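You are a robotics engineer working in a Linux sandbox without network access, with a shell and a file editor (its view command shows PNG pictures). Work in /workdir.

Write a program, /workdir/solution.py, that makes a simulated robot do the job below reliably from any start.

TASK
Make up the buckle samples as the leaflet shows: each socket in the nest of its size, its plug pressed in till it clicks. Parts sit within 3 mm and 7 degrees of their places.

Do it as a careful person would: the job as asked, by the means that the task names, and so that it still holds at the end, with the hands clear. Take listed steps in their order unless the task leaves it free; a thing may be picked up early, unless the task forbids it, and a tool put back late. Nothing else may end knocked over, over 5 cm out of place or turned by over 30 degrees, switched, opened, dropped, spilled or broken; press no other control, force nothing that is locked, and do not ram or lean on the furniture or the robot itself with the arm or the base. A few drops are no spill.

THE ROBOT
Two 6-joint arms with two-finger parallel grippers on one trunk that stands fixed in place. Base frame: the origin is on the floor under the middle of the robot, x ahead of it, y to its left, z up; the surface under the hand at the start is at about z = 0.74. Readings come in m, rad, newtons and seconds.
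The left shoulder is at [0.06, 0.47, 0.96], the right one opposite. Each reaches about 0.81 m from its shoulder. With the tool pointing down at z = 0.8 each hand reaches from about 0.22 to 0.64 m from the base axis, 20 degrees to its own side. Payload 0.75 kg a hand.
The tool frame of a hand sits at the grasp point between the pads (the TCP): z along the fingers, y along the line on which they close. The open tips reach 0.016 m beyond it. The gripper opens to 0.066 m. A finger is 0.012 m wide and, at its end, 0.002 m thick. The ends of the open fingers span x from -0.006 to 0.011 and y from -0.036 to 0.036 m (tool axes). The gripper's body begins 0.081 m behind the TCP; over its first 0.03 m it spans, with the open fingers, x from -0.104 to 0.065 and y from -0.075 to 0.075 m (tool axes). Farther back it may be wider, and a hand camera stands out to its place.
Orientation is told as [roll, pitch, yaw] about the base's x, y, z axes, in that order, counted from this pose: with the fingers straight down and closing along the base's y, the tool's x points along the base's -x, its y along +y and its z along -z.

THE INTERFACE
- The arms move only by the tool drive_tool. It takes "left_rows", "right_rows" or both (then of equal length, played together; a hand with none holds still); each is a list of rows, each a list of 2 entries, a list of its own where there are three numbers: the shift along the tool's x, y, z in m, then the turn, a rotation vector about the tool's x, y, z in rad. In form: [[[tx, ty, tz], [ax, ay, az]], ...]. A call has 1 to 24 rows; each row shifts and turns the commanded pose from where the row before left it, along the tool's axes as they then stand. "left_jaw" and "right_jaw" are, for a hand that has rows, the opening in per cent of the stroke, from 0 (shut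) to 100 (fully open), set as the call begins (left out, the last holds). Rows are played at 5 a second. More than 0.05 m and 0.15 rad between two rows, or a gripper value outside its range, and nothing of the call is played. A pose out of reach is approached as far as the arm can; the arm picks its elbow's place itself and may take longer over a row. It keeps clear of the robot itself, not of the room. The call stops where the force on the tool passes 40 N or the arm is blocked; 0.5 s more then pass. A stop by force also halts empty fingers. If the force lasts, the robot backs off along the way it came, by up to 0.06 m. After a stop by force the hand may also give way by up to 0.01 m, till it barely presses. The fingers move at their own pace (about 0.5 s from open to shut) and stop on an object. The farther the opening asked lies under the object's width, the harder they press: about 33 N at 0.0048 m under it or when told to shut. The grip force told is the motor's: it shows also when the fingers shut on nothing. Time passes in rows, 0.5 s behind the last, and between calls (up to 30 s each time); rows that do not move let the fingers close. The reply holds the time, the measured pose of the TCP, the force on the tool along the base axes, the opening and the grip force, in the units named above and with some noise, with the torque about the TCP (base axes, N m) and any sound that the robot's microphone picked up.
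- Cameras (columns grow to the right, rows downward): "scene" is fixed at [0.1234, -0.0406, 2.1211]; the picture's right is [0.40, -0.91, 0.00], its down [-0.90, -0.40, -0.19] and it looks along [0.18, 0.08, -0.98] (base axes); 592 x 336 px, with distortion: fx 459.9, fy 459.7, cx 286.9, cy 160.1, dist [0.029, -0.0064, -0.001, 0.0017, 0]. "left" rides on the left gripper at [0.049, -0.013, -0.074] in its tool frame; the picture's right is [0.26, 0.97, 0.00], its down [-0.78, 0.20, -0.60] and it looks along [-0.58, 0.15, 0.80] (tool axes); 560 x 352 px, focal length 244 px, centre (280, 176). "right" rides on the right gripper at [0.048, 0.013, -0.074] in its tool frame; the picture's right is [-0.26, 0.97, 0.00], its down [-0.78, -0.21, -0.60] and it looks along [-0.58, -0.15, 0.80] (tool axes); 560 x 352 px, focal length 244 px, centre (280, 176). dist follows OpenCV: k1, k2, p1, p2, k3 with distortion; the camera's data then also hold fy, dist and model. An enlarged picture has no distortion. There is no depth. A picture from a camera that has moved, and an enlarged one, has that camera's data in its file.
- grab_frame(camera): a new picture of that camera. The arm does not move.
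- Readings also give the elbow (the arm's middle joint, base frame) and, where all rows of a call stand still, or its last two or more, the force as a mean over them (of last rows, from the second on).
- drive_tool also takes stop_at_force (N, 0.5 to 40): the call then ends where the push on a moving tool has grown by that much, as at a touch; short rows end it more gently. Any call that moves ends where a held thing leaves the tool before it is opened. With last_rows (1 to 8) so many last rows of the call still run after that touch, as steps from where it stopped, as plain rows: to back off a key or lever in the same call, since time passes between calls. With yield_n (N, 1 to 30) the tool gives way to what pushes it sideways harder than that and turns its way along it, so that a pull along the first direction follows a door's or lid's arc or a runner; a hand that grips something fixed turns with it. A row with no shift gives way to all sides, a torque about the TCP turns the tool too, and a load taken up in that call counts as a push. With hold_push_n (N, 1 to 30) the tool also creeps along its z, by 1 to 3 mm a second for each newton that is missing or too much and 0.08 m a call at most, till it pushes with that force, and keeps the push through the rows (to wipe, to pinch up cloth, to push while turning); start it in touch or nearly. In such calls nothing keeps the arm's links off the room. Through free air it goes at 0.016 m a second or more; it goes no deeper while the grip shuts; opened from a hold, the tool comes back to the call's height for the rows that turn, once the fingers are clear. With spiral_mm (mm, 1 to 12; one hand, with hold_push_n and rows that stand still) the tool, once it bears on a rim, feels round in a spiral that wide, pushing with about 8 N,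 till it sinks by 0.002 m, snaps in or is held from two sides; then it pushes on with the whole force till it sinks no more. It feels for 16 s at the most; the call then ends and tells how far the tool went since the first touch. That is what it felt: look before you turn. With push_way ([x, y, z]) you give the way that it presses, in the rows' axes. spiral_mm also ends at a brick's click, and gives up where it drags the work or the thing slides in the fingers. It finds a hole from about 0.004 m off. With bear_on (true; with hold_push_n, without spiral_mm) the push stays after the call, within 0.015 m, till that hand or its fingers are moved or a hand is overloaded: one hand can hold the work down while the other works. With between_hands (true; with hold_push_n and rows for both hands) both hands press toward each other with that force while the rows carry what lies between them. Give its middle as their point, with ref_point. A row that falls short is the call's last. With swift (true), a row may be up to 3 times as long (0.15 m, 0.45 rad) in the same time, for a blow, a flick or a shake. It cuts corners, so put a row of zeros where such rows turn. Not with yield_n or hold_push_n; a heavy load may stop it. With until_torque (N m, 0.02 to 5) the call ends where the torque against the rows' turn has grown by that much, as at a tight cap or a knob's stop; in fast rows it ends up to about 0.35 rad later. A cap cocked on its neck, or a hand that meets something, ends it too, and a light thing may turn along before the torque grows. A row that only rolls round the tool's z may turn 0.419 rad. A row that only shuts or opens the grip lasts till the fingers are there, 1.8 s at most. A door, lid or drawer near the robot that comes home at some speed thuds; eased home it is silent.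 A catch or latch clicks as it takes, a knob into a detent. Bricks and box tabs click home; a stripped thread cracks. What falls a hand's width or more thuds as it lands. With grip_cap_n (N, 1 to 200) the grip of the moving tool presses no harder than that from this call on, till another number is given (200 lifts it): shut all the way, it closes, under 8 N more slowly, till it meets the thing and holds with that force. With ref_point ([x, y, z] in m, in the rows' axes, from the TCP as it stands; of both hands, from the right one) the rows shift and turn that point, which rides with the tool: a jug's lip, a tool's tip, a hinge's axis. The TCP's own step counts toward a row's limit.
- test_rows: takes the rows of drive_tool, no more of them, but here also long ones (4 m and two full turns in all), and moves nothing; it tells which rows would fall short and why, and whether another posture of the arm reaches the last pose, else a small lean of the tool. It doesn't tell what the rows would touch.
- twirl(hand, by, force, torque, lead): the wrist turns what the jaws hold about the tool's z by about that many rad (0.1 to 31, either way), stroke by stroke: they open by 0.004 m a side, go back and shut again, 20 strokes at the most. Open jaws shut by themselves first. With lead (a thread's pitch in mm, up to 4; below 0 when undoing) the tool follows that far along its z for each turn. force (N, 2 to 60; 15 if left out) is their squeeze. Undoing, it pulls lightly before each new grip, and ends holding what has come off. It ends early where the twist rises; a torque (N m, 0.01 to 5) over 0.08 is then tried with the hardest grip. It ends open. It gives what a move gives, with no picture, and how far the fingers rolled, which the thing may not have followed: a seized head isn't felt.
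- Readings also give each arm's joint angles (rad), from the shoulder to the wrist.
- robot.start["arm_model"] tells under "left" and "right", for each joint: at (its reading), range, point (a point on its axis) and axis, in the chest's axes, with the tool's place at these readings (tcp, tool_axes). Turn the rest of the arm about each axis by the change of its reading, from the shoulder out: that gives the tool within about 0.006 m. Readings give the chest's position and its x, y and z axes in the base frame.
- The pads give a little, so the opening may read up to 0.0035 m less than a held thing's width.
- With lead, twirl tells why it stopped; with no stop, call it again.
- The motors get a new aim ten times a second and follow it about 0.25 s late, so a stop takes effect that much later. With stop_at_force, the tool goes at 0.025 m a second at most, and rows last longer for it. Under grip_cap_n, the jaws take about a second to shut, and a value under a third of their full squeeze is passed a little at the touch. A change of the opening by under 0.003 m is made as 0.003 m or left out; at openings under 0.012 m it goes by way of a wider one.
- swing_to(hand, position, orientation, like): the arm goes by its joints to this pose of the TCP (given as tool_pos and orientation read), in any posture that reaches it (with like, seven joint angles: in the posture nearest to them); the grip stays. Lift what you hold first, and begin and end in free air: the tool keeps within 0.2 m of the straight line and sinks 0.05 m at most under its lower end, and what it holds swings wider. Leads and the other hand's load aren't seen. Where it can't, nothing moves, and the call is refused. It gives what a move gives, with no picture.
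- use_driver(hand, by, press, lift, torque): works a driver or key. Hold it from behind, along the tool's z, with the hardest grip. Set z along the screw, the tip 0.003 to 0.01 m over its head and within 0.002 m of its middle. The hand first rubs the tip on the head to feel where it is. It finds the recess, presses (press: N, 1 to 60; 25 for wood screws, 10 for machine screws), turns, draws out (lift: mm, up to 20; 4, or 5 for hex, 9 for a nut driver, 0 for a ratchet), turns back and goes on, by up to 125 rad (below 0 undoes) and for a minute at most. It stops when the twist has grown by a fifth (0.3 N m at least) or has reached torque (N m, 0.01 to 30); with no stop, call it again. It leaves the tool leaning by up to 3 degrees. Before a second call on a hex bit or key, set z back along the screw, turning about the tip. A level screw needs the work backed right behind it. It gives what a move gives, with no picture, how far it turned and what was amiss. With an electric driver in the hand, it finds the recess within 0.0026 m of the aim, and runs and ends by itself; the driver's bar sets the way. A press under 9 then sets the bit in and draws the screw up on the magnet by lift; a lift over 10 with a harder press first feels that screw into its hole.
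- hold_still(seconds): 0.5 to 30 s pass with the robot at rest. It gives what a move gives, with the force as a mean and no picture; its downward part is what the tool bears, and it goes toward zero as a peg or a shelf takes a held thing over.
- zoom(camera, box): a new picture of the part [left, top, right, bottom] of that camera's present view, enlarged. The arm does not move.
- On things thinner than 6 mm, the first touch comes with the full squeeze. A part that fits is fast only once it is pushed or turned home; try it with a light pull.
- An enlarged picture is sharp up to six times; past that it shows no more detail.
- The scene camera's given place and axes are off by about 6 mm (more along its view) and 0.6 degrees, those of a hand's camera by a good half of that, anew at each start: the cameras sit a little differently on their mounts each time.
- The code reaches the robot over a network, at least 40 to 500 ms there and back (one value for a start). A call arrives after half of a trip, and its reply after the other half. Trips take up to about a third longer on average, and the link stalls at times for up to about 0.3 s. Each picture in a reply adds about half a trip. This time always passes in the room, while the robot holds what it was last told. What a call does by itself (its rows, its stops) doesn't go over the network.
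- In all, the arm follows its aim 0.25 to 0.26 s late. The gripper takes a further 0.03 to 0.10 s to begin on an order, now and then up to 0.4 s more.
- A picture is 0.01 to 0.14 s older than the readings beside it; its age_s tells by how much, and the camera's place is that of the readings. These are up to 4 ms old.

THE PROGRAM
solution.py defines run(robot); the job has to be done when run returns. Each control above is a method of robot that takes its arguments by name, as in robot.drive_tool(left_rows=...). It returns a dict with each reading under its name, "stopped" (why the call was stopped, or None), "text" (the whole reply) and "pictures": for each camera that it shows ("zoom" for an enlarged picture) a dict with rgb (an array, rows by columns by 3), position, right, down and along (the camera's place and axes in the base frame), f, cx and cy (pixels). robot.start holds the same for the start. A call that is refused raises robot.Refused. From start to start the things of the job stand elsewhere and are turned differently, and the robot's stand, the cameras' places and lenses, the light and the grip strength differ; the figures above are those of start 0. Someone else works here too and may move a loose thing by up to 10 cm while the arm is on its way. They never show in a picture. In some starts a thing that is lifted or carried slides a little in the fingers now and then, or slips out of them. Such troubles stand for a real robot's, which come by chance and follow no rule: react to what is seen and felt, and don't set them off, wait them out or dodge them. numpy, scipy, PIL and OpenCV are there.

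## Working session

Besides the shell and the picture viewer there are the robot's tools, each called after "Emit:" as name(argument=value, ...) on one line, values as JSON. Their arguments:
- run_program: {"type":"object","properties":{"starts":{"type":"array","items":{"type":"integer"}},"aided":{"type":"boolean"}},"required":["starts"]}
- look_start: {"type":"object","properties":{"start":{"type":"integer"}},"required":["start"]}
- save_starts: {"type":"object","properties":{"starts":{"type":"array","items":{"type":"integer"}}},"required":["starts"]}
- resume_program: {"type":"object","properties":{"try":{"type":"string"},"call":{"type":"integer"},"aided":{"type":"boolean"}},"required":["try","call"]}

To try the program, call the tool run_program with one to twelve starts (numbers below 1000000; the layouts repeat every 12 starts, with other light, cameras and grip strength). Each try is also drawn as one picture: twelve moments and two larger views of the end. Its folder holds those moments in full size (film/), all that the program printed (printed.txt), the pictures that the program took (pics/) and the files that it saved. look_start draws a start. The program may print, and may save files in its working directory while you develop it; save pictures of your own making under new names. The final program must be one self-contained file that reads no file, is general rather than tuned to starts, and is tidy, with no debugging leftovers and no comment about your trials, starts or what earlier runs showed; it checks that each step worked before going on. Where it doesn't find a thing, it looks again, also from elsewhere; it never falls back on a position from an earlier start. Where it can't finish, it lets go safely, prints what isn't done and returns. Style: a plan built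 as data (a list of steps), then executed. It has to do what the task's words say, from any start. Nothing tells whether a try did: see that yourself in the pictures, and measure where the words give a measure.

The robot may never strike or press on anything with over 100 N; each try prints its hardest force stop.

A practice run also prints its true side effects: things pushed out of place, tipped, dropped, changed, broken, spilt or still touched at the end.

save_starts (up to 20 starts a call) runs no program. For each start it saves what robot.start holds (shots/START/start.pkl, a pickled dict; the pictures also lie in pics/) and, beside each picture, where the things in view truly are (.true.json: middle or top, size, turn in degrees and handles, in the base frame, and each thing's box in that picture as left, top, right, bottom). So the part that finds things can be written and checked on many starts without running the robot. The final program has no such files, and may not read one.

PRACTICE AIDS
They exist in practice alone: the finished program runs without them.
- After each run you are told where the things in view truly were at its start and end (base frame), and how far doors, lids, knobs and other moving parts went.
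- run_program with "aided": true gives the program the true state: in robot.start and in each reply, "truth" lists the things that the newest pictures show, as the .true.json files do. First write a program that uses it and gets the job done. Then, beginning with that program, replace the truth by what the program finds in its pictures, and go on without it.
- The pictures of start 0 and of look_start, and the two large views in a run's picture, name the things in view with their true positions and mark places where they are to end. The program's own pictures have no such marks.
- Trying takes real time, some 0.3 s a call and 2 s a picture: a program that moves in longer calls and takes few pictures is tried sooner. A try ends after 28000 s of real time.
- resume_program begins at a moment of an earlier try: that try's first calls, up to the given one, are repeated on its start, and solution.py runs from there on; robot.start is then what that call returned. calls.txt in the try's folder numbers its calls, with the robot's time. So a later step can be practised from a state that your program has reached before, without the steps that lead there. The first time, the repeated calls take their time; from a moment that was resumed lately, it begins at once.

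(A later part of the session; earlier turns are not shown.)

```bash
cd /workdir; cp -r src my/src_057
for s in 26 153 100; do echo == $s; grep -B9 -A7 '!! move' runs/057_start$s/log.txt | grep -E 'PICK|TRUE|see |stock|!! move' | cut -c1-170; done; for s in 35 171 153 148; do echo == $s; grep stock runs/057_start$s/log.txt | head -6 | cut -c1-120; grep -c stock runs/057_start$s/log.txt; done; grep -c -- '-- finish' runs/057_*/log.txt runs/050_*/log.txt | grep -v ':0'
```

```text
== 26
c260   TRUE red plug [0.299 0.16  0.746] 45.0 tilt 90
c271 v80 stock t4.3 missing [] eye [ 0.1  -0.23  2.09]
c271 PICK red plug left E skew0 op+12 [40 hi q 1.02 1.10 -0.06 1.71 -0.08] [50 lo q 0.83 1.37 1.19 0.69 -1.76] c0.9 t0.0 at [0.301 0.162 0.746] up 1
c274    v81 see search red plug 0.82 520 [-1.3 -0.6 0.0 | -0.3 -0.4 -0.0]
c275   TRUE red plug [0.249 0.118 0.746] 45.0 tilt 90
c276    v82 see search red plug 0.01 547 [0.0 -0.0 0.2 | -0.0 0.0 0.0]
c276 !! move Setback the red plug is not where it seemed to be
c289 v83 stock t3.7 missing [] eye [ 0.1  -0.23  2.09]
== 153
c89   TRUE white plug [0.3   0.082 0.745] 1.0 tilt 90
c96 v37 stock t7.3 missing [] eye [ 0.13 -0.72  1.43]
c96 PICK white plug left E skew0 op+12 [30 hi q 1.05 0.95 0.22 1.61 0.41] [60 lo q 0.87 1.43 1.53 0.76 -2.09] c1.1 t0.0 at [0.3   0.082 0.745] up 1
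c99    v38 see search white plug 0.83 426 [0.6 -0.3 1.4 | -0.1 0.9 0.0]
c100   TRUE white plug [0.313 0.147 0.745] 1.0 tilt 90
c101    v39 see search white plug 0.01 419 [-0.5 -0.1 -0.1 | 0.0 -0.0 -0.0]
c101 !! move Setback the white plug is not where it seemed to be
c110 v40 stock t7.6 missing [] eye [ 0.13 -0.72  1.43]
== 100
c230 v76 stock t5.1 missing [] eye [ 0.24 -0.49  1.61]
c230 PICK red plug right E skew0 op+12 [20 hi q 0.82 1.38 0.07 1.29 0.16] fetch c4.2 t0.0 at [ 0.462 -0.363  0.746] up 1
c232    v77 see search red plug 0.74 509 [0.4 -0.6 2.7 | -0.2 0.2 -0.0]
c232    v78 see search red plug 0.19 501 [-0.2 -0.5 0.9 | -0.0 2.1 0.0]
c233   TRUE red plug [ 0.394 -0.423  0.746] -89.0 tilt 90
c234    v79 see search red plug 0.03 502 [0.6 0.0 0.5 | -0.1 -0.1 0.0]
c234 !! move Setback the red plug is not where it seemed to be
c245 v80 stock t4.8 missing ['red plug'] eye [ 0.24 -0.49  1.61]
== 35
c12 v1 stock t8.2 missing ['black plug'] eye [-0.19  0.35  1.51]
c40 v16 stock t9.4 missing [] eye [-0.19  0.34  1.5 ]
c45 v17 stock t10.1 missing ['black plug'] eye [-0.19  0.34  1.5 ]
c77 v24 stock t9.1 missing [] eye [-0.19  0.34  1.5 ]
c82 v25 stock t9.7 missing [] eye [-0.19  0.34  1.5 ]
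c116 v39 stock t8.1 missing ['black plug'] eye [-0.19  0.34  1.5 ]
17
== 171
c6 v1 stock t8.4 missing [] eye [ 0.26 -0.99  1.5 ]
c27 v16 stock t8.7 missing [] eye [ 0.25 -1.02  1.5 ]
c29 v17 stock t9.4 missing [] eye [ 0.25 -1.02  1.5 ]
c75 v35 stock t7.6 missing [] eye [ 0.25 -1.02  1.5 ]
c95 v38 stock t7.6 missing [] eye [ 0.25 -1.02  1.5 ]
c119 v47 stock t7.4 missing [] eye [ 0.25 -1.02  1.5 ]
17
== 153
c8 v1 stock t8.1 missing [] eye [ 0.14 -0.72  1.43]
c30 v16 stock t8.2 missing ['black socket'] eye [ 0.13 -0.72  1.43]
c33 v17 stock t8.6 missing ['black socket'] eye [ 0.13 -0.72  1.43]
c73 v30 stock t7.3 missing [] eye [ 0.13 -0.72  1.43]
c96 v37 stock t7.3 missing [] eye [ 0.13 -0.72  1.43]
c110 v40 stock t7.6 missing [] eye [ 0.13 -0.72  1.43]
16
== 148
c10 v1 stock t7.1 missing ['red plug'] eye [0.29 0.57 1.57]
c34 v16 stock t7.7 missing ['red plug'] eye [0.29 0.57 1.57]
c39 v17 stock t0.0 missing ['red plug'] eye [0.42 0.24 1.08]
c44 v18 stock t0.0 missing ['red plug'] eye [0.41 0.41 1.1 ]
c48 v19 stock t0.2 missing ['red plug'] eye [0.45 0.28 1.09]
c54 v20 stock t0.3 missing [] eye [ 0.24 -0.25  1.1 ]
19
```

```bash
cd /workdir && cat mk.sh && wc -l src/*.py
```

```text
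#!/bin/bash
# mk.sh -> dev solution (with logging); mk.sh final -> final solution
cd /workdir
if [ "$1" = final ]; then cat src/*.py > solution.py
else ( echo "import os; os.environ['OMP_NUM_THREADS']=os.environ['OPENBLAS_NUM_THREADS']='1'"; cat src/*.py tail.py $1 ) > solution.py; fi
python3 -m pyflakes solution.py 2>/dev/null | head; python3 -c "import ast;ast.parse(open('solution.py').read())"
    88 src/a_geom.py
   184 src/b_shapes.py
   194 src/c_fit.py
   191 src/d_arm.py
   108 src/e_world.py
   288 src/f_plan.py
    95 src/g_travel.py
   252 src/h_survey.py
   100 src/i_feed.py
   558 src/j_job.py
  2058 total
```

```bash
cd /workdir && cat src/a_geom.py src/b_shapes.py
```

```text
"""Make up five side-release buckle samples on their fixture, in the leaflet's order."""
from collections import defaultdict, namedtuple
from contextlib import suppress
from functools import lru_cache
from itertools import chain, product, takewhile

import cv2
import numpy as np
from scipy.spatial import ConvexHull
from scipy.spatial.transform import Rotation

MM = 1e-3
DEG = np.pi / 180
TABLE_Z = 0.74
UP = np.array([0.0, 0.0, 1.0])
HANDS = ("left", "right")


# ------------------------------------------------------------------ poses

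def rot(axis, angle):
    """Rotation about the x, y or z axis (0, 1, 2); angle may be an array."""
    c, s = np.cos(angle), np.sin(angle)
    i, j = (axis + 1) % 3, (axis + 2) % 3
    R = np.zeros(np.shape(angle) + (3, 3))
    R[..., axis, axis] = 1
    R[..., i, i] = R[..., j, j] = c
    R[..., j, i], R[..., i, j] = s, -s
    return R


def pose(R=None, p=(0, 0, 0)):
    T = np.eye(4)
    T[:3, 3] = p
    if R is not None:
        T[:3, :3] = R
    return T


def inv(T):
    return np.linalg.inv(T)


def apply(T, points):
    return np.asarray(points) @ T[:3, :3].T + T[:3, 3]


def shifted(T, offset):
    """The pose (or stack of poses) moved along the outer frame's axes."""
    T = np.array(T)
    T[..., :3, 3] += offset
    return T


def step_pose(step):
    """Pose from a shift and a rotation vector."""
    return pose(Rotation.from_rotvec(step[3:]).as_matrix(), step[:3])


def pose_step(T):
    return np.r_[T[:3, 3], Rotation.from_matrix(T[:3, :3]).as_rotvec()]


def gap(A, B):
    """Distance and angle between two poses."""
    step = pose_step(inv(A) @ B)
    return np.linalg.norm(step[:3]), np.linalg.norm(step[3:])


def blend(A, B, share):
    return A @ step_pose(share * pose_step(inv(A) @ B))


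def adjoint(T):
    """Turns a small step in T's own axes into the same step of the outer frame."""
    A = np.zeros((6, 6))
    A[:3, :3] = A[3:, 3:] = T[:3, :3]
    A[:3, 3:] = np.cross(T[:3, 3], T[:3, :3].T).T
    return A


def spread(shift_mm, turn_deg):
    """Covariance of a pose step from its standard deviations."""
    return np.diag(np.r_[np.ones(3) * shift_mm * MM, np.ones(3) * turn_deg * DEG] ** 2)


def unit(v):
    return v / np.linalg.norm(v, axis=-1, keepdims=True)


# ------------------------------------------------------------------ shapes (drawn in mm)

def box_corners(xs, ys, zs):
    return np.array(list(product(xs, ys, zs)), float)


def box_solid(T, xs, ys, zs):
    """The planes round a box that is given in the axes of a pose."""
    low, high = np.transpose([xs, ys, zs])
    return np.c_[np.vstack([np.eye(3), -np.eye(3)]), np.r_[-high, low]] @ inv(T)


def rectangle(x0, x1, y0, y1):
    return [(x0, y0), (x1, y0), (x1, y1), (x0, y1)]


def arc(cx, cy, rx, ry, a0, a1, n):
    return [(cx + rx * np.cos(a), cy + ry * np.sin(a)) for a in np.linspace(a0, a1, n) * DEG]


def mirrored(half):
    """Closed outline from its right half, given from bottom to top."""
    return list(half) + [(-x, y) for x, y in half[::-1]]


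class Shape:
    """Points on a thing's edges, for fitting it to pictures, and convex solids that hide them."""

    def __init__(self, size, spacing, sharing=0.8):
        self.size = np.array(size) * MM
        self.spacing, self.sharing = spacing, sharing
        self.hulls, self.rows = [], []

    def edge(self, a, b, n1, n2, sharp=True, radius=0.0):
        """A straight edge between two faces; a smooth one shows only as a silhouette.
        The points of a long edge share its errors, so each of them weighs less."""
        a, b = np.array(a, float), np.array(b, float)
        count = max(1, round(np.linalg.norm(b - a) / self.spacing))
        for share in (np.arange(count) + 0.5) / count:
            self.rows.append(np.r_[(a + share * (b - a)) * MM, unit(b - a), n1, n2, sharp,
                                   radius * MM, min(1.0, (12 / count) ** self.sharing)])

    def marking(self, outline, axis, level, side):
        """An outline on the face that looks along the y or z axis, to the given side."""
        normal = np.eye(3)[axis] * side
        points = np.insert(np.array(outline, float), axis, level, axis=1)
        for a, b in zip(points, np.roll(points, -1, axis=0)):
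            self.edge(a, b, normal, normal)

    def prism(self, outline, axis, levels, radius=0.0):
        """Edges of an anticlockwise outline drawn out along the y or z axis."""
        flat = np.array(outline, float)
        along = unit(np.roll(flat, -1, axis=0) - flat)
        normals = np.insert(along[:, ::-1] * [1, -1], axis, 0, axis=1)
        way = np.eye(3)[axis]
        for i, normal in enumerate(normals):
            a, b = (np.insert(flat[k % len(flat)], axis, 0) for k in (i, i + 1))
            for side, level in zip((-1, 1), levels):
                self.edge(a + way * level, b + way * level, normal, way * side, True, radius)
            before = normals[i - 1]
            sharp = before @ normal < 0.5
            self.edge(a + way * levels[0], a + way * levels[1], before, normal, sharp, radius * sharp)

    def slab(self, outline, half_thickness):
        """A convex solid from an outline in x and z."""
        self.hulls.append([(x, y, z) for x, z in outline for y in (-half_thickness, half_thickness)])

    def done(self):
        rows = np.array(self.rows)
        self.points, self.tangents, self.n1, self.n2 = (rows[:, i:i + 3] for i in (0, 3, 6, 9))
        self.sharp, self.radii, self.weights = rows[:, 12] > 0, rows[:, 13:14], rows[:, 14]
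        self.hulls = [np.array(hull) * MM for hull in self.hulls]
        self.solids = [np.unique(ConvexHull(hull).equations.round(7), axis=0) for hull in self.hulls]
        self.corners = box_corners(*zip(-self.size / 2, self.size / 2))
        return self


WEBBING = {"white": 20, "red": 25, "blue": 32, "green": 38, "black": 50}
FIXTURE_SIZE = (328.7, 64.85, 22.0)
NEST_LINE, NEST_DEPTH, NEST_PLAY = 8.4, 12.0, 0.68
HEAD = 23.0


def width_of(colour):
    return WEBBING[colour] + 10.0


def thickness_of(colour):
    return 9.25 + 0.08 * WEBBING[colour]


def nest_centres():
    """Distance of each nest from the middle of the fixture, along it."""
    ends = np.cumsum([width_of(colour) + 19 for colour in WEBBING]) - 164.5
    return {colour: end - width_of(colour) / 2 for colour, end in zip(WEBBING, ends)}


def socket_shape(colour):
    """x across, y through the faces, z towards the mouth."""
    web = WEBBING[colour]
    x, y, z = width_of(colour) / 2, thickness_of(colour) / 2, 16 + 0.2 * web
    shape = Shape((2 * x, 2 * y, 2 * z), 1.0)
    notch = arc(x, 4.5, 5.35, z - 13.66, 270, 90, 9)
    half = arc(x - 2.9, 2.9 - z, 2.9, 2.9, -90, 0, 4) + notch + [(x, z)]
    shape.prism(mirrored(half), 1, (-y, y), 0.52)
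    for side in (-1, 1):
        shape.marking(rectangle(-web / 2, web / 2, 4.0 - z, 8.8 - z), 1, side * y, side)
    shape.marking(rectangle(2.05 - x, x - 2.05, 2.2 - y, y - 2.2), 2, z, 1)
    for piece in [half[:5], half[-2:]] + [notch[i:i + 3:2] for i in range(0, 8, 2)]:
        shape.slab(mirrored(piece), y)
    return shape.done()


def plug_shape(colour):
    """x across, y through the faces, z from the prongs to the head."""
    web = WEBBING[colour]
    x, y, z = width_of(colour) / 2, thickness_of(colour) / 2, 19.5 + 0.2 * web
    neck = z - HEAD
    shape = Shape((2 * x, 2 * y, 2 * z), 1.0)
    head = mirrored([(x, neck)] + arc(x - 4, z - 4, 4, 4, 0, 90, 5))
    shape.prism(head, 1, (-y, y), 0.27)
    shape.slab(head, y)
    for side, top in product((-1, 1), (4.35, 11.9)):
        shape.marking(rectangle(-web / 2, web / 2, z - top - 3.8, z - top), 1, side * y, side)
    guide = mirrored([(0.6, -z), (2.85, 2.7 - z), (2.85, neck - 0.5)])
    latch = [(x - 5.6, -z), (x - 2.8, 2.7 - z), (x - 0.65, neck - 12.7), (x - 0.65, neck - 10.8),
             (x - 2.85, neck - 10.8), (x - 2.85, neck - 0.5), (x - 5.0, neck - 0.5), (x - 7.9, 2.7 - z)]
    for outline in (guide, latch, [(-a, b) for a, b in latch[::-1]]):
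        shape.prism(outline, 1, (2.7 - y, y - 2.7))
    shape.slab(guide, y - 2.7)
    for side, piece in product((-1, 1), (latch[:4] + latch[7:], latch[4:])):
        shape.slab([(side * a, b) for a, b in piece], y - 2.7)
    return shape.done()


def block_shape(size, pockets):
    """A block with rectangles (middle x, middle y, length, breadth) in its top."""
    x, y, z = np.array(size) / 2
    shape = Shape(size, 1.5, 0.4)
    shape.prism(rectangle(-x, x, -y, y), 2, (-z, z))
    shape.slab(rectangle(-x, x, -z, z), y)
    for u, v, length, breadth in pockets:
        shape.marking(rectangle(u - length / 2, u + length / 2, v - breadth / 2, v + breadth / 2), 2, z, 1)
    return shape.done()


def fixture_shape():
    """x from the smallest nest to the largest, y from the labels to the nests."""
    nests = [(u, NEST_LINE, width_of(colour) + NEST_PLAY, thickness_of(colour) + NEST_PLAY)
             for colour, u in nest_centres().items()]
    labels = [(u, NEST_LINE - 28.8, 36.0, 14.0) for u in nest_centres().values()]
    return block_shape(FIXTURE_SIZE, nests + labels)


def holder_shape(kind):
    """x along the row of pockets."""
    height, breadth = (36, 7.4) if kind == "plug" else (16, 12.8)
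    return block_shape((240, 84, height), [(u, 0, breadth, 34) for u in range(-96, 97, 48)])


def finger_corner(side, near, outer, back, opening):
    """A point on a finger's edge, so far back from its tip, in the tool's axes."""
    x = 7.8 + 0.205 * back if near else -2.0 - 0.362 * back
    y = opening / 2 + (2.2 + 0.425 * back if outer else 0.1 * back)
    return np.array([x, side * y, 16.0 - back])


def fingers_shape(opening):
    shape = Shape((1, 1, 1), 1.5)
    for side in (-1, 1):
        across = [unit(np.array([-1, 0, 0.362])), unit(np.array([1, 0, 0.205]))]
        faces = [unit(np.array([0, -side, -0.1])), unit(np.array([0, side, 0.425]))]
        for near, outer in product((0, 1), (0, 1)):
            ends = [finger_corner(side, near, outer, back, opening) for back in (0, 36)]
            shape.edge(*ends, across[near], faces[outer], False)
        for outer in (0, 1):
            ends = [finger_corner(side, near, outer, 0, opening) for near in (0, 1)]
            shape.edge(*ends, faces[outer], UP, False)
        shape.hulls.append([finger_corner(side, *corner, opening) for corner in product((0, 1), (0, 1), (0, 54))])
        shape.hulls.append([(x, side * (opening / 2 + y), z) for y in (5.5, 27.5) for x, z in
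                            ((19, -36), (26, -43), (29, -50), (25, -58), (-27, -58), (-21, -36))])
    return shape.done()
```

```bash
cd /workdir && cat src/c_fit.py src/d_arm.py src/e_world.py
```

```text
# ------------------------------------------------------------------ fitting shapes to pictures

Fit = namedtuple("Fit", "pose cov score count")


def camera_pose(picture):
    U, _, V = np.linalg.svd(np.array([picture[k] for k in ("right", "down", "along")]).T)
    return pose(U @ V, picture["position"])


class View:
    """A picture without distortion, taken from a pose given in any chosen frame."""

    def __init__(self, picture, T):
        self.rgb = picture["rgb"]
        self.f = picture["f"]
        self.centre = np.array([picture["cx"], picture["cy"]]) - 0.5
        self.size = np.array(self.rgb.shape[1::-1])
        self.T = T
        self.smooth = cv2.GaussianBlur(self.rgb.astype(np.float32), (0, 0), 0.8)

    def project(self, points):
        local = (np.asarray(points) - self.T[:3, 3]) @ self.T[:3, :3]
        depth = np.maximum(local[..., 2], 1e-3)
        return self.centre + self.f * local[..., :2] / depth[..., None], depth

    def ray(self, pixels):
        flat = (np.asarray(pixels) - self.centre) / self.f
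        return np.insert(flat, 2, 1.0, axis=-1) @ self.T[:3, :3].T

    def contains(self, pixels, border=3):
        return np.all((pixels >= border) & (pixels <= self.size - 1 - border), axis=-1)


def sample(image, pixels):
    pixels = pixels.astype(np.float32)
    return cv2.remap(image, pixels[..., 0], pixels[..., 1], cv2.INTER_LINEAR,
                     borderMode=cv2.BORDER_REPLICATE)


def hidden(points, eye, solids, grow):
    """Which points have one of the convex solids, grown by so much, between them and the eye."""
    out = np.zeros(len(points), bool)
    for planes in solids:
        height = points @ planes[:, :3].T + planes[:, 3] - grow
        rate = (eye - points) @ planes[:, :3].T
        rate[np.abs(rate) < 1e-12] = 1e-12
        share = -height / rate
        enter = np.where(rate < 0, share, 0).max(axis=1).clip(0)
        leave = np.where(rate > 0, share, 1).min(axis=1).clip(None, 1)
        out |= enter < leave
    return out


def placed(solids, T):
    return [planes @ inv(T) for planes in solids]


def visible_edges(shape, T, view, covers, grow):
    """Indices of the shape's edge points that the view shows."""
    eye = apply(inv(T), view.T[:3, 3])
    sight = unit(eye - shape.points)
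    a, b = np.sum(sight * shape.n1, axis=1), np.sum(sight * shape.n2, axis=1)
    facing = (np.maximum(a, b) > 0.06) & (shape.sharp | (np.minimum(a, b) <= 0.06))
    points = apply(T, shape.points)
    pixels, depth = view.project(points)
    ids = np.flatnonzero(facing & view.contains(pixels) & (depth > 0.02))
    ids = ids[~hidden(shape.points[ids], eye, shape.solids, -0.35 * MM)]
    return ids[~hidden(points[ids], view.T[:3, 3], covers, grow)]


def rounded_points(shape, ids, eye):
    """Where rounded edges seem to lie from an eye in the shape's axes."""
    n1, n2, sight = shape.n1[ids], shape.n2[ids], eye - shape.points[ids]
    middle = unit(n1 + n2)
    rim = unit(np.cross(shape.tangents[ids], sight))
    rim *= np.sign(np.sum(rim * middle, axis=1, keepdims=True))
    both = np.minimum(np.sum(sight * n1, axis=1), np.sum(sight * n2, axis=1))[:, None] > 0
    axis = (n1 + n2) / (1 + np.sum(n1 * n2, axis=1, keepdims=True)).clip(0.5)
    return shape.points[ids] + shape.radii[ids] * (np.where(both, middle, rim) - axis)


def edge_lines(shape, T, view, ids):
    """Pixels and normals of edge points, and how far a step of the pose moves them along these."""
    local = inv(view.T) @ T
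    points = apply(local, rounded_points(shape, ids, inv(local)[:3, 3]))
    tangents = shape.tangents[ids] @ local[:3, :3].T
    flat = points[:, :2] / points[:, 2:]
    along = unit(tangents[:, :2] - flat * tangents[:, 2:] + 1e-9)
    normals = along[:, ::-1] * [1, -1]
    pull = np.c_[normals, -np.sum(normals * flat, axis=1)] * view.f / points[:, 2:] @ local[:3, :3]
    return view.centre + view.f * flat, normals, np.c_[pull, np.cross(shape.points[ids], pull)]


def find_edges(view, pixels, normals, reach):
    """Offset and strength of the likeliest edge along each normal, about reach pixels away."""
    span = int(np.ceil(2.5 * reach)) + 2
    offsets = np.arange(-span, span + 1.0)
    line = pixels[:, None] + offsets[:, None] * normals[:, None]
    along = (normals[:, ::-1] * [1, -1])[:, None]
    profile = sum(sample(view.smooth, line + k * along) for k in (-2, -1, 0, 1, 2)) / 5
    slope = np.linalg.norm(profile[:, 2:] - profile[:, :-2], axis=2) / 2
    before, here, after = slope[:, :-2], slope[:, 1:-1], slope[:, 2:]
    contrast = here / (profile[:, 2:-2].mean(axis=2) + 25)
    strength = contrast ** 2 / (contrast ** 2 + 0.035 ** 2) * ((here >= before) & (here > after))
    best = np.argmax(strength * contrast ** 0.25 * np.exp(-0.5 * (offsets[2:-2] / reach) ** 2), axis=1)
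    at = np.arange(len(best)), best
    bend = np.minimum(before[at] - 2 * here[at] + after[at], -1e-6)
    return offsets[2:-2][best] + np.clip(0.5 * (before[at] - after[at]) / bend, -0.5, 0.5), strength[at]


def fit_pose(shape, views, start, prior, cov, covers=(), reaches=(6, 4, 3, 2, 1.5, 1.5), grow=MM):
    """Pull the shape's edges onto the pictures' edges; prior and cov hold what is known before."""
    T, known = start, inv(cov)
    information, score, count = known, 0.0, 0
    for reach in reaches:
        lines = []
        for view in views:
            ids = visible_edges(shape, T, view, covers, grow)
            if len(ids):
                pixels, normals, J = edge_lines(shape, T, view, ids)
                lines.append((J, shape.weights[ids], *find_edges(view, pixels, normals, reach)))
        if not lines:
            return Fit(T, cov, 0.0, 0)
        J, share, offset, strength = (np.concatenate(column) for column in zip(*lines))
        drift = pose_step(inv(prior) @ T)
        step = np.zeros(6)
        for scale in (1.5, 0.8, 0.5, 0.4):
            weight = share * strength / (1 + ((offset - J @ step) / (scale * reach)) ** 2) ** 2 / reach ** 2
            information = known + (J.T * weight) @ J
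            step = np.linalg.solve(information, (J.T * weight) @ offset - known @ drift)
        T = T @ step_pose(step)
        score = np.average(strength * np.exp(-0.5 * ((offset - J @ step) / 1.2) ** 2), weights=share)
        count = len(J)
    return Fit(T, inv(information), score, count)


def edge_directions(view, shrink):
    """Edge strength times the cosine and sine of twice its direction, in a smaller picture."""
    small = cv2.resize(view.smooth, None, fx=1 / shrink, fy=1 / shrink, interpolation=cv2.INTER_AREA)
    dx, dy = (cv2.Sobel(small, cv2.CV_32F, 1 - k, k) / 8 for k in (0, 1))
    xx, yy, xy = (np.sum(a * b, axis=2) for a, b in ((dx, dx), (dy, dy), (dx, dy)))
    level = xx + yy + (0.05 * (small.mean(axis=2) + 25)) ** 2
    return cv2.GaussianBlur(np.dstack([(xx - yy) / level, 2 * xy / level]), (0, 0), 0.8)


def slid_poses(shape, T, view, covers, directions, shrink, radius):
    """The pose slid across the picture to where the shape's edges match best, with their merit."""
    ids = visible_edges(shape, T, view, covers, 0.0)
    if len(ids) < 20:
        return []
    pixels, normals, _ = edge_lines(shape, T, view, ids[::1 + len(ids) // 200])
    wanted = np.c_[normals[:, 0] ** 2 - normals[:, 1] ** 2, 2 * normals[:, 0] * normals[:, 1]]
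    cells = np.round((pixels + 0.5) / shrink - 0.5).astype(int)
    padded = np.pad(directions, ((radius + 1,) * 2, (radius + 1,) * 2, (0, 0)))
    merit = sum(padded[v + 1:v + 2 * radius + 2, u + 1:u + 2 * radius + 2] @ way
                for (u, v), way in zip(cells, wanted)) / len(cells)
    peaks = np.argwhere(merit >= cv2.dilate(merit, np.ones((5, 5))))
    depth = np.median(view.project(apply(T, shape.points[ids]))[1])
    out = []
    for peak in sorted(peaks, key=lambda at: -merit[tuple(at)])[:3]:
        slide = view.T[:3, :2] @ (peak[::-1] - radius) * shrink * depth / view.f
        out.append((merit[tuple(peak)], shifted(T, slide)))
    return out


def search_pose(shape, views, prior, cov, covers=(), tries=16, keep=5, merit=None):
    """Fit a shape whose pose is known only roughly; the first view is the one searched."""
    view, shrink = views[0], 3
    directions = edge_directions(view, shrink)
    ids = visible_edges(shape, prior, view, (), 0.0)
    if not len(ids):
        return Fit(prior, cov, 0.0, 0)
    J = edge_lines(shape, prior, view, ids)[2]
    radius = int(np.clip(3.5 * np.sqrt(np.median(np.sum(J @ cov * J, axis=1))) / shrink, 2, 50))
    steps = np.random.default_rng(0).multivariate_normal(np.zeros(6), cov, tries)
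    steps[0] = 0
    found = [item for step in steps
             for item in slid_poses(shape, prior @ step_pose(step), view, covers, directions, shrink, radius)]
    starts = [prior]
    for _, T in sorted(found, key=lambda item: -item[0]):
        if len(starts) <= 2 * keep and (len(starts) <= keep or all(gap(T, U)[0] > 5 * MM for U in starts)):
            starts.append(T)
    fits = [fit_pose(shape, views, T, prior, cov, covers) for T in starts]
    most = max(1, *(fit.count for fit in fits))

    def worth(fit):
        drift = pose_step(inv(prior) @ fit.pose)
        seen = np.sqrt(min(1.0, 1.5 * fit.count / most))
        return fit.score * seen * (merit(fit) if merit else 1) - 0.002 * drift @ np.linalg.solve(cov, drift)

    return max(fits, key=worth)


# ------------------------------------------------------------------ the arms

UPPER_ARM, FOREARM, WRIST, BEND = 0.30585, 0.3, 0.19976, 0.1959
JOINT_LOW = np.array([-3.0, -1.7, 0.63, -3.0, 0.12, -3.0])
JOINT_HIGH = np.array([3.0, 1.21, 3.0, 3.0, 2.15, 3.0])
SAG = np.array([0.0, 0.020, 0.011, 0.0, 0.0, 0.0])
SLACK = np.array([0.004, 0.012, 0.007, 0.002, 0.002, 0.002])
STIFFNESS = np.array([84.0, 262.0, 228.0, 58.0, 106.0, 40.0])
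TRUST = np.array([0.7, 0.7, 0.7, 0.4, 0.4, 0.4])
TOOL_DOWN = np.diag([-1.0, 1.0, -1.0])
FULL_OPENING = 66 * MM
PAD = np.array([2.9, 0.0, 16.0]) * MM


class Setback(Exception):
    """A step did not work as planned."""


class Arm:
    """One arm: its kinematics, what it was last told and what it last reported."""

    def __init__(self, robot, hand):
        self.robot, self.hand = robot, hand
        self.side = 1.0 if hand == "right" else -1.0
        self.signs = np.array([self.side, 1, 1, self.side, 1, self.side])
        self.shoulder = np.add(robot.start["chest position"], robot.start["arm_model"][hand]["point"][1]).round(3)
        self.offsets = np.zeros(6)
        self.held, self.clicked = None, False
        self.read(robot.start)
        self.command = self.joints.copy()
        self.mount = inv(self.forward(self.joints)) @ camera_pose(robot.start["pictures"][hand])
        self.focus = robot.start["pictures"][hand]["f"]

    @property
    def angles(self):
        """The best guess of the true joint angles."""
        return self.joints + self.offsets

    @property
    def tool(self):
        return self.forward(self.angles)

    def links(self, q):
        """Elbow, wrist and the frames behind each joint, for joint angles or a stack of them."""
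        q = np.moveaxis(np.asarray(q, float), -1, 0)
        turret = rot(2, q[0])
        forearm = turret @ rot(1, q[1] + q[2])
        rolled = forearm @ rot(2, q[3])
        elbow = self.shoulder + UPPER_ARM * (turret @ rot(1, q[1] + BEND))[..., 2]
        return elbow, elbow + FOREARM * forearm[..., 2], (turret, forearm, rolled, rolled @ rot(1, q[4]) @ rot(2, q[5]))

    def forward(self, q):
        _, wrist, frames = self.links(q)
        T = np.zeros(wrist.shape[:-1] + (4, 4))
        T[..., :3, :3], T[..., :3, 3], T[..., 3, 3] = frames[3], wrist + WRIST * frames[3][..., 2], 1
        return T

    def bulk(self, q):
        """Rough solids round the upper arm, the forearm and the hand."""
        elbow, _, (turret, forearm, _, _) = self.links(q)
        return [box_solid(pose(turret @ rot(1, q[1]), self.shoulder), (-0.06, 0.1), (-0.07, 0.07), (-0.1, 0.33)),
                box_solid(pose(forearm, elbow), (-0.06, 0.06), (-0.055, 0.055), (-0.04, 0.33)),
                box_solid(self.forward(q), (-0.12, 0.07), (-0.08, 0.08), (-0.2, 0.02))]

    def inverse(self, T):
        """Joint angles for a tool pose or a stack of them; not a number where it is out of reach."""
        wrist = T[..., :3, 3] - WRIST * T[..., :3, 2] - self.shoulder
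        out = np.hypot(wrist[..., 0], wrist[..., 1])
        cosine = (np.sum(wrist ** 2, axis=-1) - UPPER_ARM ** 2 - FOREARM ** 2) / (2 * UPPER_ARM * FOREARM)
        fold = np.arccos(np.where(np.abs(cosine) <= 1, cosine, np.nan))
        pitch = np.arctan2(out, wrist[..., 2]) - np.arctan2(FOREARM * np.sin(fold), UPPER_ARM + FOREARM * np.cos(fold))
        turn = np.arctan2(wrist[..., 1], wrist[..., 0])
        M = np.swapaxes(rot(2, turn) @ rot(1, pitch + fold), -1, -2) @ T[..., :3, :3]
        return np.stack([turn, pitch - BEND, fold + BEND, np.arctan2(M[..., 1, 2], M[..., 0, 2]),
                         np.arccos(np.clip(M[..., 2, 2], -1, 1)), np.arctan2(M[..., 2, 1], -M[..., 2, 0])], axis=-1)

    def jacobian(self, q):
        """Steps of the tool, in its own axes, for steps of the joints."""
        elbow, wrist, (turret, forearm, rolled, tool) = self.links(q)
        axes = np.array([UP, turret[:, 1], turret[:, 1], forearm[:, 2], rolled[:, 1], tool[:, 2]])
        levers = wrist + WRIST * tool[:, 2] - np.array([self.shoulder, self.shoulder, elbow, wrist, wrist, wrist])
        return np.c_[np.cross(axes, levers) @ tool, axes @ tool].T

    def read(self, reply):
        """Take in a reply; the joint angles are refined with the finer reading of the tool's pose."""
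        self.reply = reply
        self.clicked |= any(sound in reply["text"].partition("heard")[2] for sound in ("snap", "click"))
        self.opening = reply[self.hand + "_grip_width"]
        q = np.delete(reply[self.hand + "_joint angles"], 2) * self.signs
        turn = Rotation.from_euler("xyz", reply[self.hand + "_orientation"]).as_matrix()
        miss = pose_step(inv(self.forward(q)) @ pose(turn @ TOOL_DOWN, reply[self.hand + "_tool_pos"]))
        J, weight = self.jacobian(q), np.array([25, 25, 25, 1, 1, 1])
        self.joints = q + np.linalg.solve(np.eye(6) + (J.T * weight) @ J, (J.T * weight) @ miss)

    def lost_hold(self):
        return self.opening < 3 * MM or "left the tool" in (self.reply.get("stopped") or "")

    def allows(self, angles):
        with np.errstate(invalid="ignore"):
            q = angles - self.offsets
            return np.all((q >= JOINT_LOW) & (q <= JOINT_HIGH), axis=-1)

    def play(self, commands, **options):
        """Send joint commands as rows."""
        if not np.all(np.isfinite(commands)):
            raise Setback(f"the {self.hand} arm cannot reach so far")
        ends = np.vstack([self.command, commands])
        counts = [int(max(np.divide(gap(*self.forward(pair)), (0.045, 0.14)))) + 1 for pair in zip(ends, ends[1:])]
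        commands = np.vstack([np.linspace(a, b, count + 1)[1:] for a, b, count in zip(ends, ends[1:], counts)])
        for first in range(0, len(commands), 24):
            poses = self.forward(np.vstack([self.command, commands[first:first + 24]]))
            steps = [pose_step(inv(A) @ B) for A, B in zip(poses, poses[1:])]
            rows = [[step[:3].tolist(), step[3:].tolist()] for step in steps]
            self.read(self.robot.drive_tool(**{self.hand + "_rows": rows}, **options))
            self.command = np.array(commands[first:first + 24][-1])
            if self.reply["stopped"]:
                self.command = self.joints.copy()
                raise Setback(f"the {self.hand} arm was stopped: {self.reply['stopped'].partition('(the')[0]}")

    def give(self, force):
        """How far the joints give way when the pads push with a force along the base axes."""
        local = np.asarray(force) @ self.tool[:3, :3]
        return np.concatenate([local, np.cross(PAD, local)], axis=-1) @ self.jacobian(self.angles) / STIFFNESS

    def follow(self, path, free=True, forces=None, **options):
        """Move through joint angles, pushing with a force in each. Each joint is led by its friction;
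        in free air the arm's rest shows where its command really lies."""
        path = np.vstack([self.angles, path]) - self.offsets
        commands, way = [], np.zeros(6)
        for before, after in zip(path, path[1:]):
            way = np.where(np.abs(after - before) > 1e-4, np.clip((after - before) / 0.001, -1, 1), way)
            lead = np.where(way != 0, way * SLACK, np.clip(self.command + SAG - path[0], -1.5 * SLACK, 1.5 * SLACK))
            commands.append(after - SAG + lead)
        if forces is not None:
            commands, free = commands + self.give(forces), False
        commands = list(np.minimum(commands, JOINT_HIGH + 0.025))
        self.play(commands + commands[-1:], **options)
        if free:
            middle = self.joints - SAG
            sure = (np.abs(self.joints - path[0]) > 0.003) & (np.abs(way) == 1)
            told = np.where(sure, middle + way * SLACK, np.clip(self.command, middle - 1.3 * SLACK, middle + 1.3 * SLACK))
            self.command = self.command + TRUST * (told - self.command)

    def line(self, goals, step):
        """Joint angles along straight lines through tool poses."""
        poses = [self.tool]
        for goal in goals:
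            distance, angle = gap(poses[-1], goal)
            count = int(max(distance / step, angle / 0.06)) + 1
            poses += [blend(poses[-1], goal, (k + 1) / count) for k in range(count)]
        path = self.inverse(np.array(poses[1:]))
        if not np.all(np.abs(np.diff(np.vstack([self.angles, path]), axis=0)) < 0.6):
            raise Setback(f"the {self.hand} arm cannot reach so far")
        return path

    def glide(self, *goals, step=8 * MM, **options):
        self.follow(self.line(goals, step), **options)

    def home_in(self, goal, point, limits, tries):
        """Correct the tool until a point of it lies within limits along the axes of a frame on it."""
        for _ in range(tries):
            if np.all(np.abs(pose_step(inv(goal @ point) @ self.tool @ point)) <= limits):
                break
            self.glide(goal)

    def jaws(self, opening):
        """The option that sets the jaws as a move begins."""
        return {self.hand + "_jaw": float(np.clip(100 * opening / FULL_OPENING, 0, 100))}

    def set_jaws(self, opening, rows=3):
        self.play([self.command] * rows, **self.jaws(opening))

    def ease(self, force):
        """Take back a push, but for a small force."""
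        rest = self.joints - SAG + self.give(force)
        self.play([self.command + share * (rest - self.command) for share in (0.25, 0.5, 0.75, 1)])

    def swing(self, q):
        """Go to joint angles by an absolute command."""
        T = self.forward(q)
        self.read(self.robot.swing_to(
            hand=self.hand, position=T[:3, 3].tolist(), like=np.insert(q * self.signs, 2, 0).tolist(),
            orientation=Rotation.from_matrix(T[:3, :3] @ TOOL_DOWN).as_euler("xyz").tolist()))
        self.command = np.array(q)

    def look(self, box):
        """An enlarged picture from the hand's camera, placed in the tool's axes."""
        reply = self.robot.zoom(camera=self.hand, box=[int(v) for v in box])
        return View(reply["pictures"]["zoom"], self.mount)


# ------------------------------------------------------------------ things, and what the hands' cameras tell about them

OFFSET_SPREAD = np.array([0.012, 0.012, 0.015, 0.04, 0.02, 0.05])
HAND_PICTURE = np.array([560, 352])


class Thing:
    """Something on the table, with its pose and the covariance of that pose in its own axes."""

    def __init__(self, name, shape):
        self.name, self.shape = name, shape
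        self.colour, self.kind = name.split()[0], name.split()[-1]
        self.pose, self.doubt = None, None

    @property
    def centre(self):
        return self.pose[:3, 3]

    @property
    def corners(self):
        return apply(self.pose, self.shape.corners)

    def box(self, frame):
        """The thing's bounding box as a solid in the axes of a frame."""
        return box_solid(inv(frame) @ self.pose, *np.outer(self.shape.size, (-0.5, 0.5)))


def doubt_about(T, frame, shift_mm, turn_deg):
    """Covariance of a pose in its own axes, when it may shift and turn so much about a frame."""
    back = adjoint(inv(T) @ frame)
    return back @ spread(shift_mm, turn_deg) @ back.T


def level_doubt(T, shift_mm, turn_deg, height_mm=0.3, tilt_deg=0.1):
    """Covariance of the pose of a thing that rests on something level."""
    return doubt_about(T, pose(p=T[:3, 3]), [shift_mm, shift_mm, height_mm], [tilt_deg, tilt_deg, turn_deg])


class Grip(namedtuple("Grip", "part pose grasp")):
    """A part in a hand: its pose in the tool's axes, and the grasp that was meant."""


class Surveyor:
    """Learns the errors of the arms' joint readings, and the fixture's pose, from what the hands see."""

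    def __init__(self, arms, fixture):
        self.arms, self.fixture = list(arms), fixture
        self.cov = np.diag(np.r_[OFFSET_SPREAD, OFFSET_SPREAD, np.zeros(6)] ** 2)
        self.cov[12:, 12:] = fixture.doubt
        self.last = {arm: arm.joints for arm in self.arms}
        for arm in self.arms:
            arm.offsets = np.zeros(6)

    def leverage(self, arm, angles, thing):
        """Where the thing should be in the tool's axes, how that depends on the unknowns, and its covariance."""
        first = 6 * self.arms.index(arm)
        seen = inv(arm.forward(angles)) @ thing.pose
        back = adjoint(inv(seen))
        H = np.zeros((6, 18))
        H[:, first:first + 6] = -back @ arm.jacobian(angles)
        own = thing.doubt
        if thing is self.fixture:
            H[:, 12:], own = np.eye(6), 0
        return seen, H, H @ self.cov @ H.T + back @ spread(0.7, 0.25) @ back.T + own

    def expect(self, arm, thing):
        """The same for the arm as it stands; its errors wander a little as it moves."""
        own = 6 * self.arms.index(arm) + np.arange(6)
        self.cov[own, own] += min(1.0, np.linalg.norm(arm.joints - self.last[arm])) * 0.002 ** 2
        self.last[arm] = arm.joints
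        return self.leverage(arm, arm.angles, thing)

    def pin_fixture(self):
        """From here on everything is reckoned from the fixture as it now stands."""
        self.cov = self.cov - self.cov[:, 12:] @ np.linalg.solve(self.cov[12:, 12:], self.cov[12:])

    def learn(self, expected, fit):
        seen, H, S = expected
        gain = self.cov @ H.T @ inv(S)
        step = gain @ pose_step(inv(seen) @ fit.pose)
        self.cov = self.cov - gain @ (S - fit.cov) @ gain.T
        for k, arm in enumerate(self.arms):
            arm.offsets = arm.offsets + step[6 * k:6 * k + 6]
        self.fixture.pose = self.fixture.pose @ step_pose(step[12:])


def picture_box(arm, points, border):
    """The part of the hand camera's picture that holds points given in the tool's axes."""
    local = apply(inv(arm.mount), points)
    depth = np.maximum(local[:, 2:], 0.03)
    pixels, extra = HAND_PICTURE / 2 + arm.focus * local[:, :2] / depth, arm.focus * border / depth
    low, high = (pixels - extra).min(axis=0), (pixels + extra).max(axis=0)
    half = HAND_PICTURE / 2 * np.clip(np.max((high - low) / HAND_PICTURE), 0.2, 1)
    middle = np.clip((low + high) / 2, half, HAND_PICTURE - half)
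    return np.r_[middle - half, middle + half].round()


def calibrate_mount(arm):
    """Find where the camera really sits by fitting the open fingers to its picture; tells whether that worked."""
    view, fingers, doubt = arm.look([140, 70, 420, 246]), fingers_shape(arm.opening / MM), spread(3.5, 0.35)
    fits = [fit_pose(fingers, [view], pose(p=arm.mount[:3, 2] * depth), np.eye(4), doubt, (), (24, 16, 10, 6, 4, 3, 2, 1.5))
            for depth in (-8 * MM, 0, 8 * MM)]
    fit = max(fits + [search_pose(fingers, [view], np.eye(4), doubt)], key=lambda fit: fit.score)
    if fit.score > 0.85:
        arm.mount = inv(fit.pose) @ arm.mount
    return fit.score > 0.85
```

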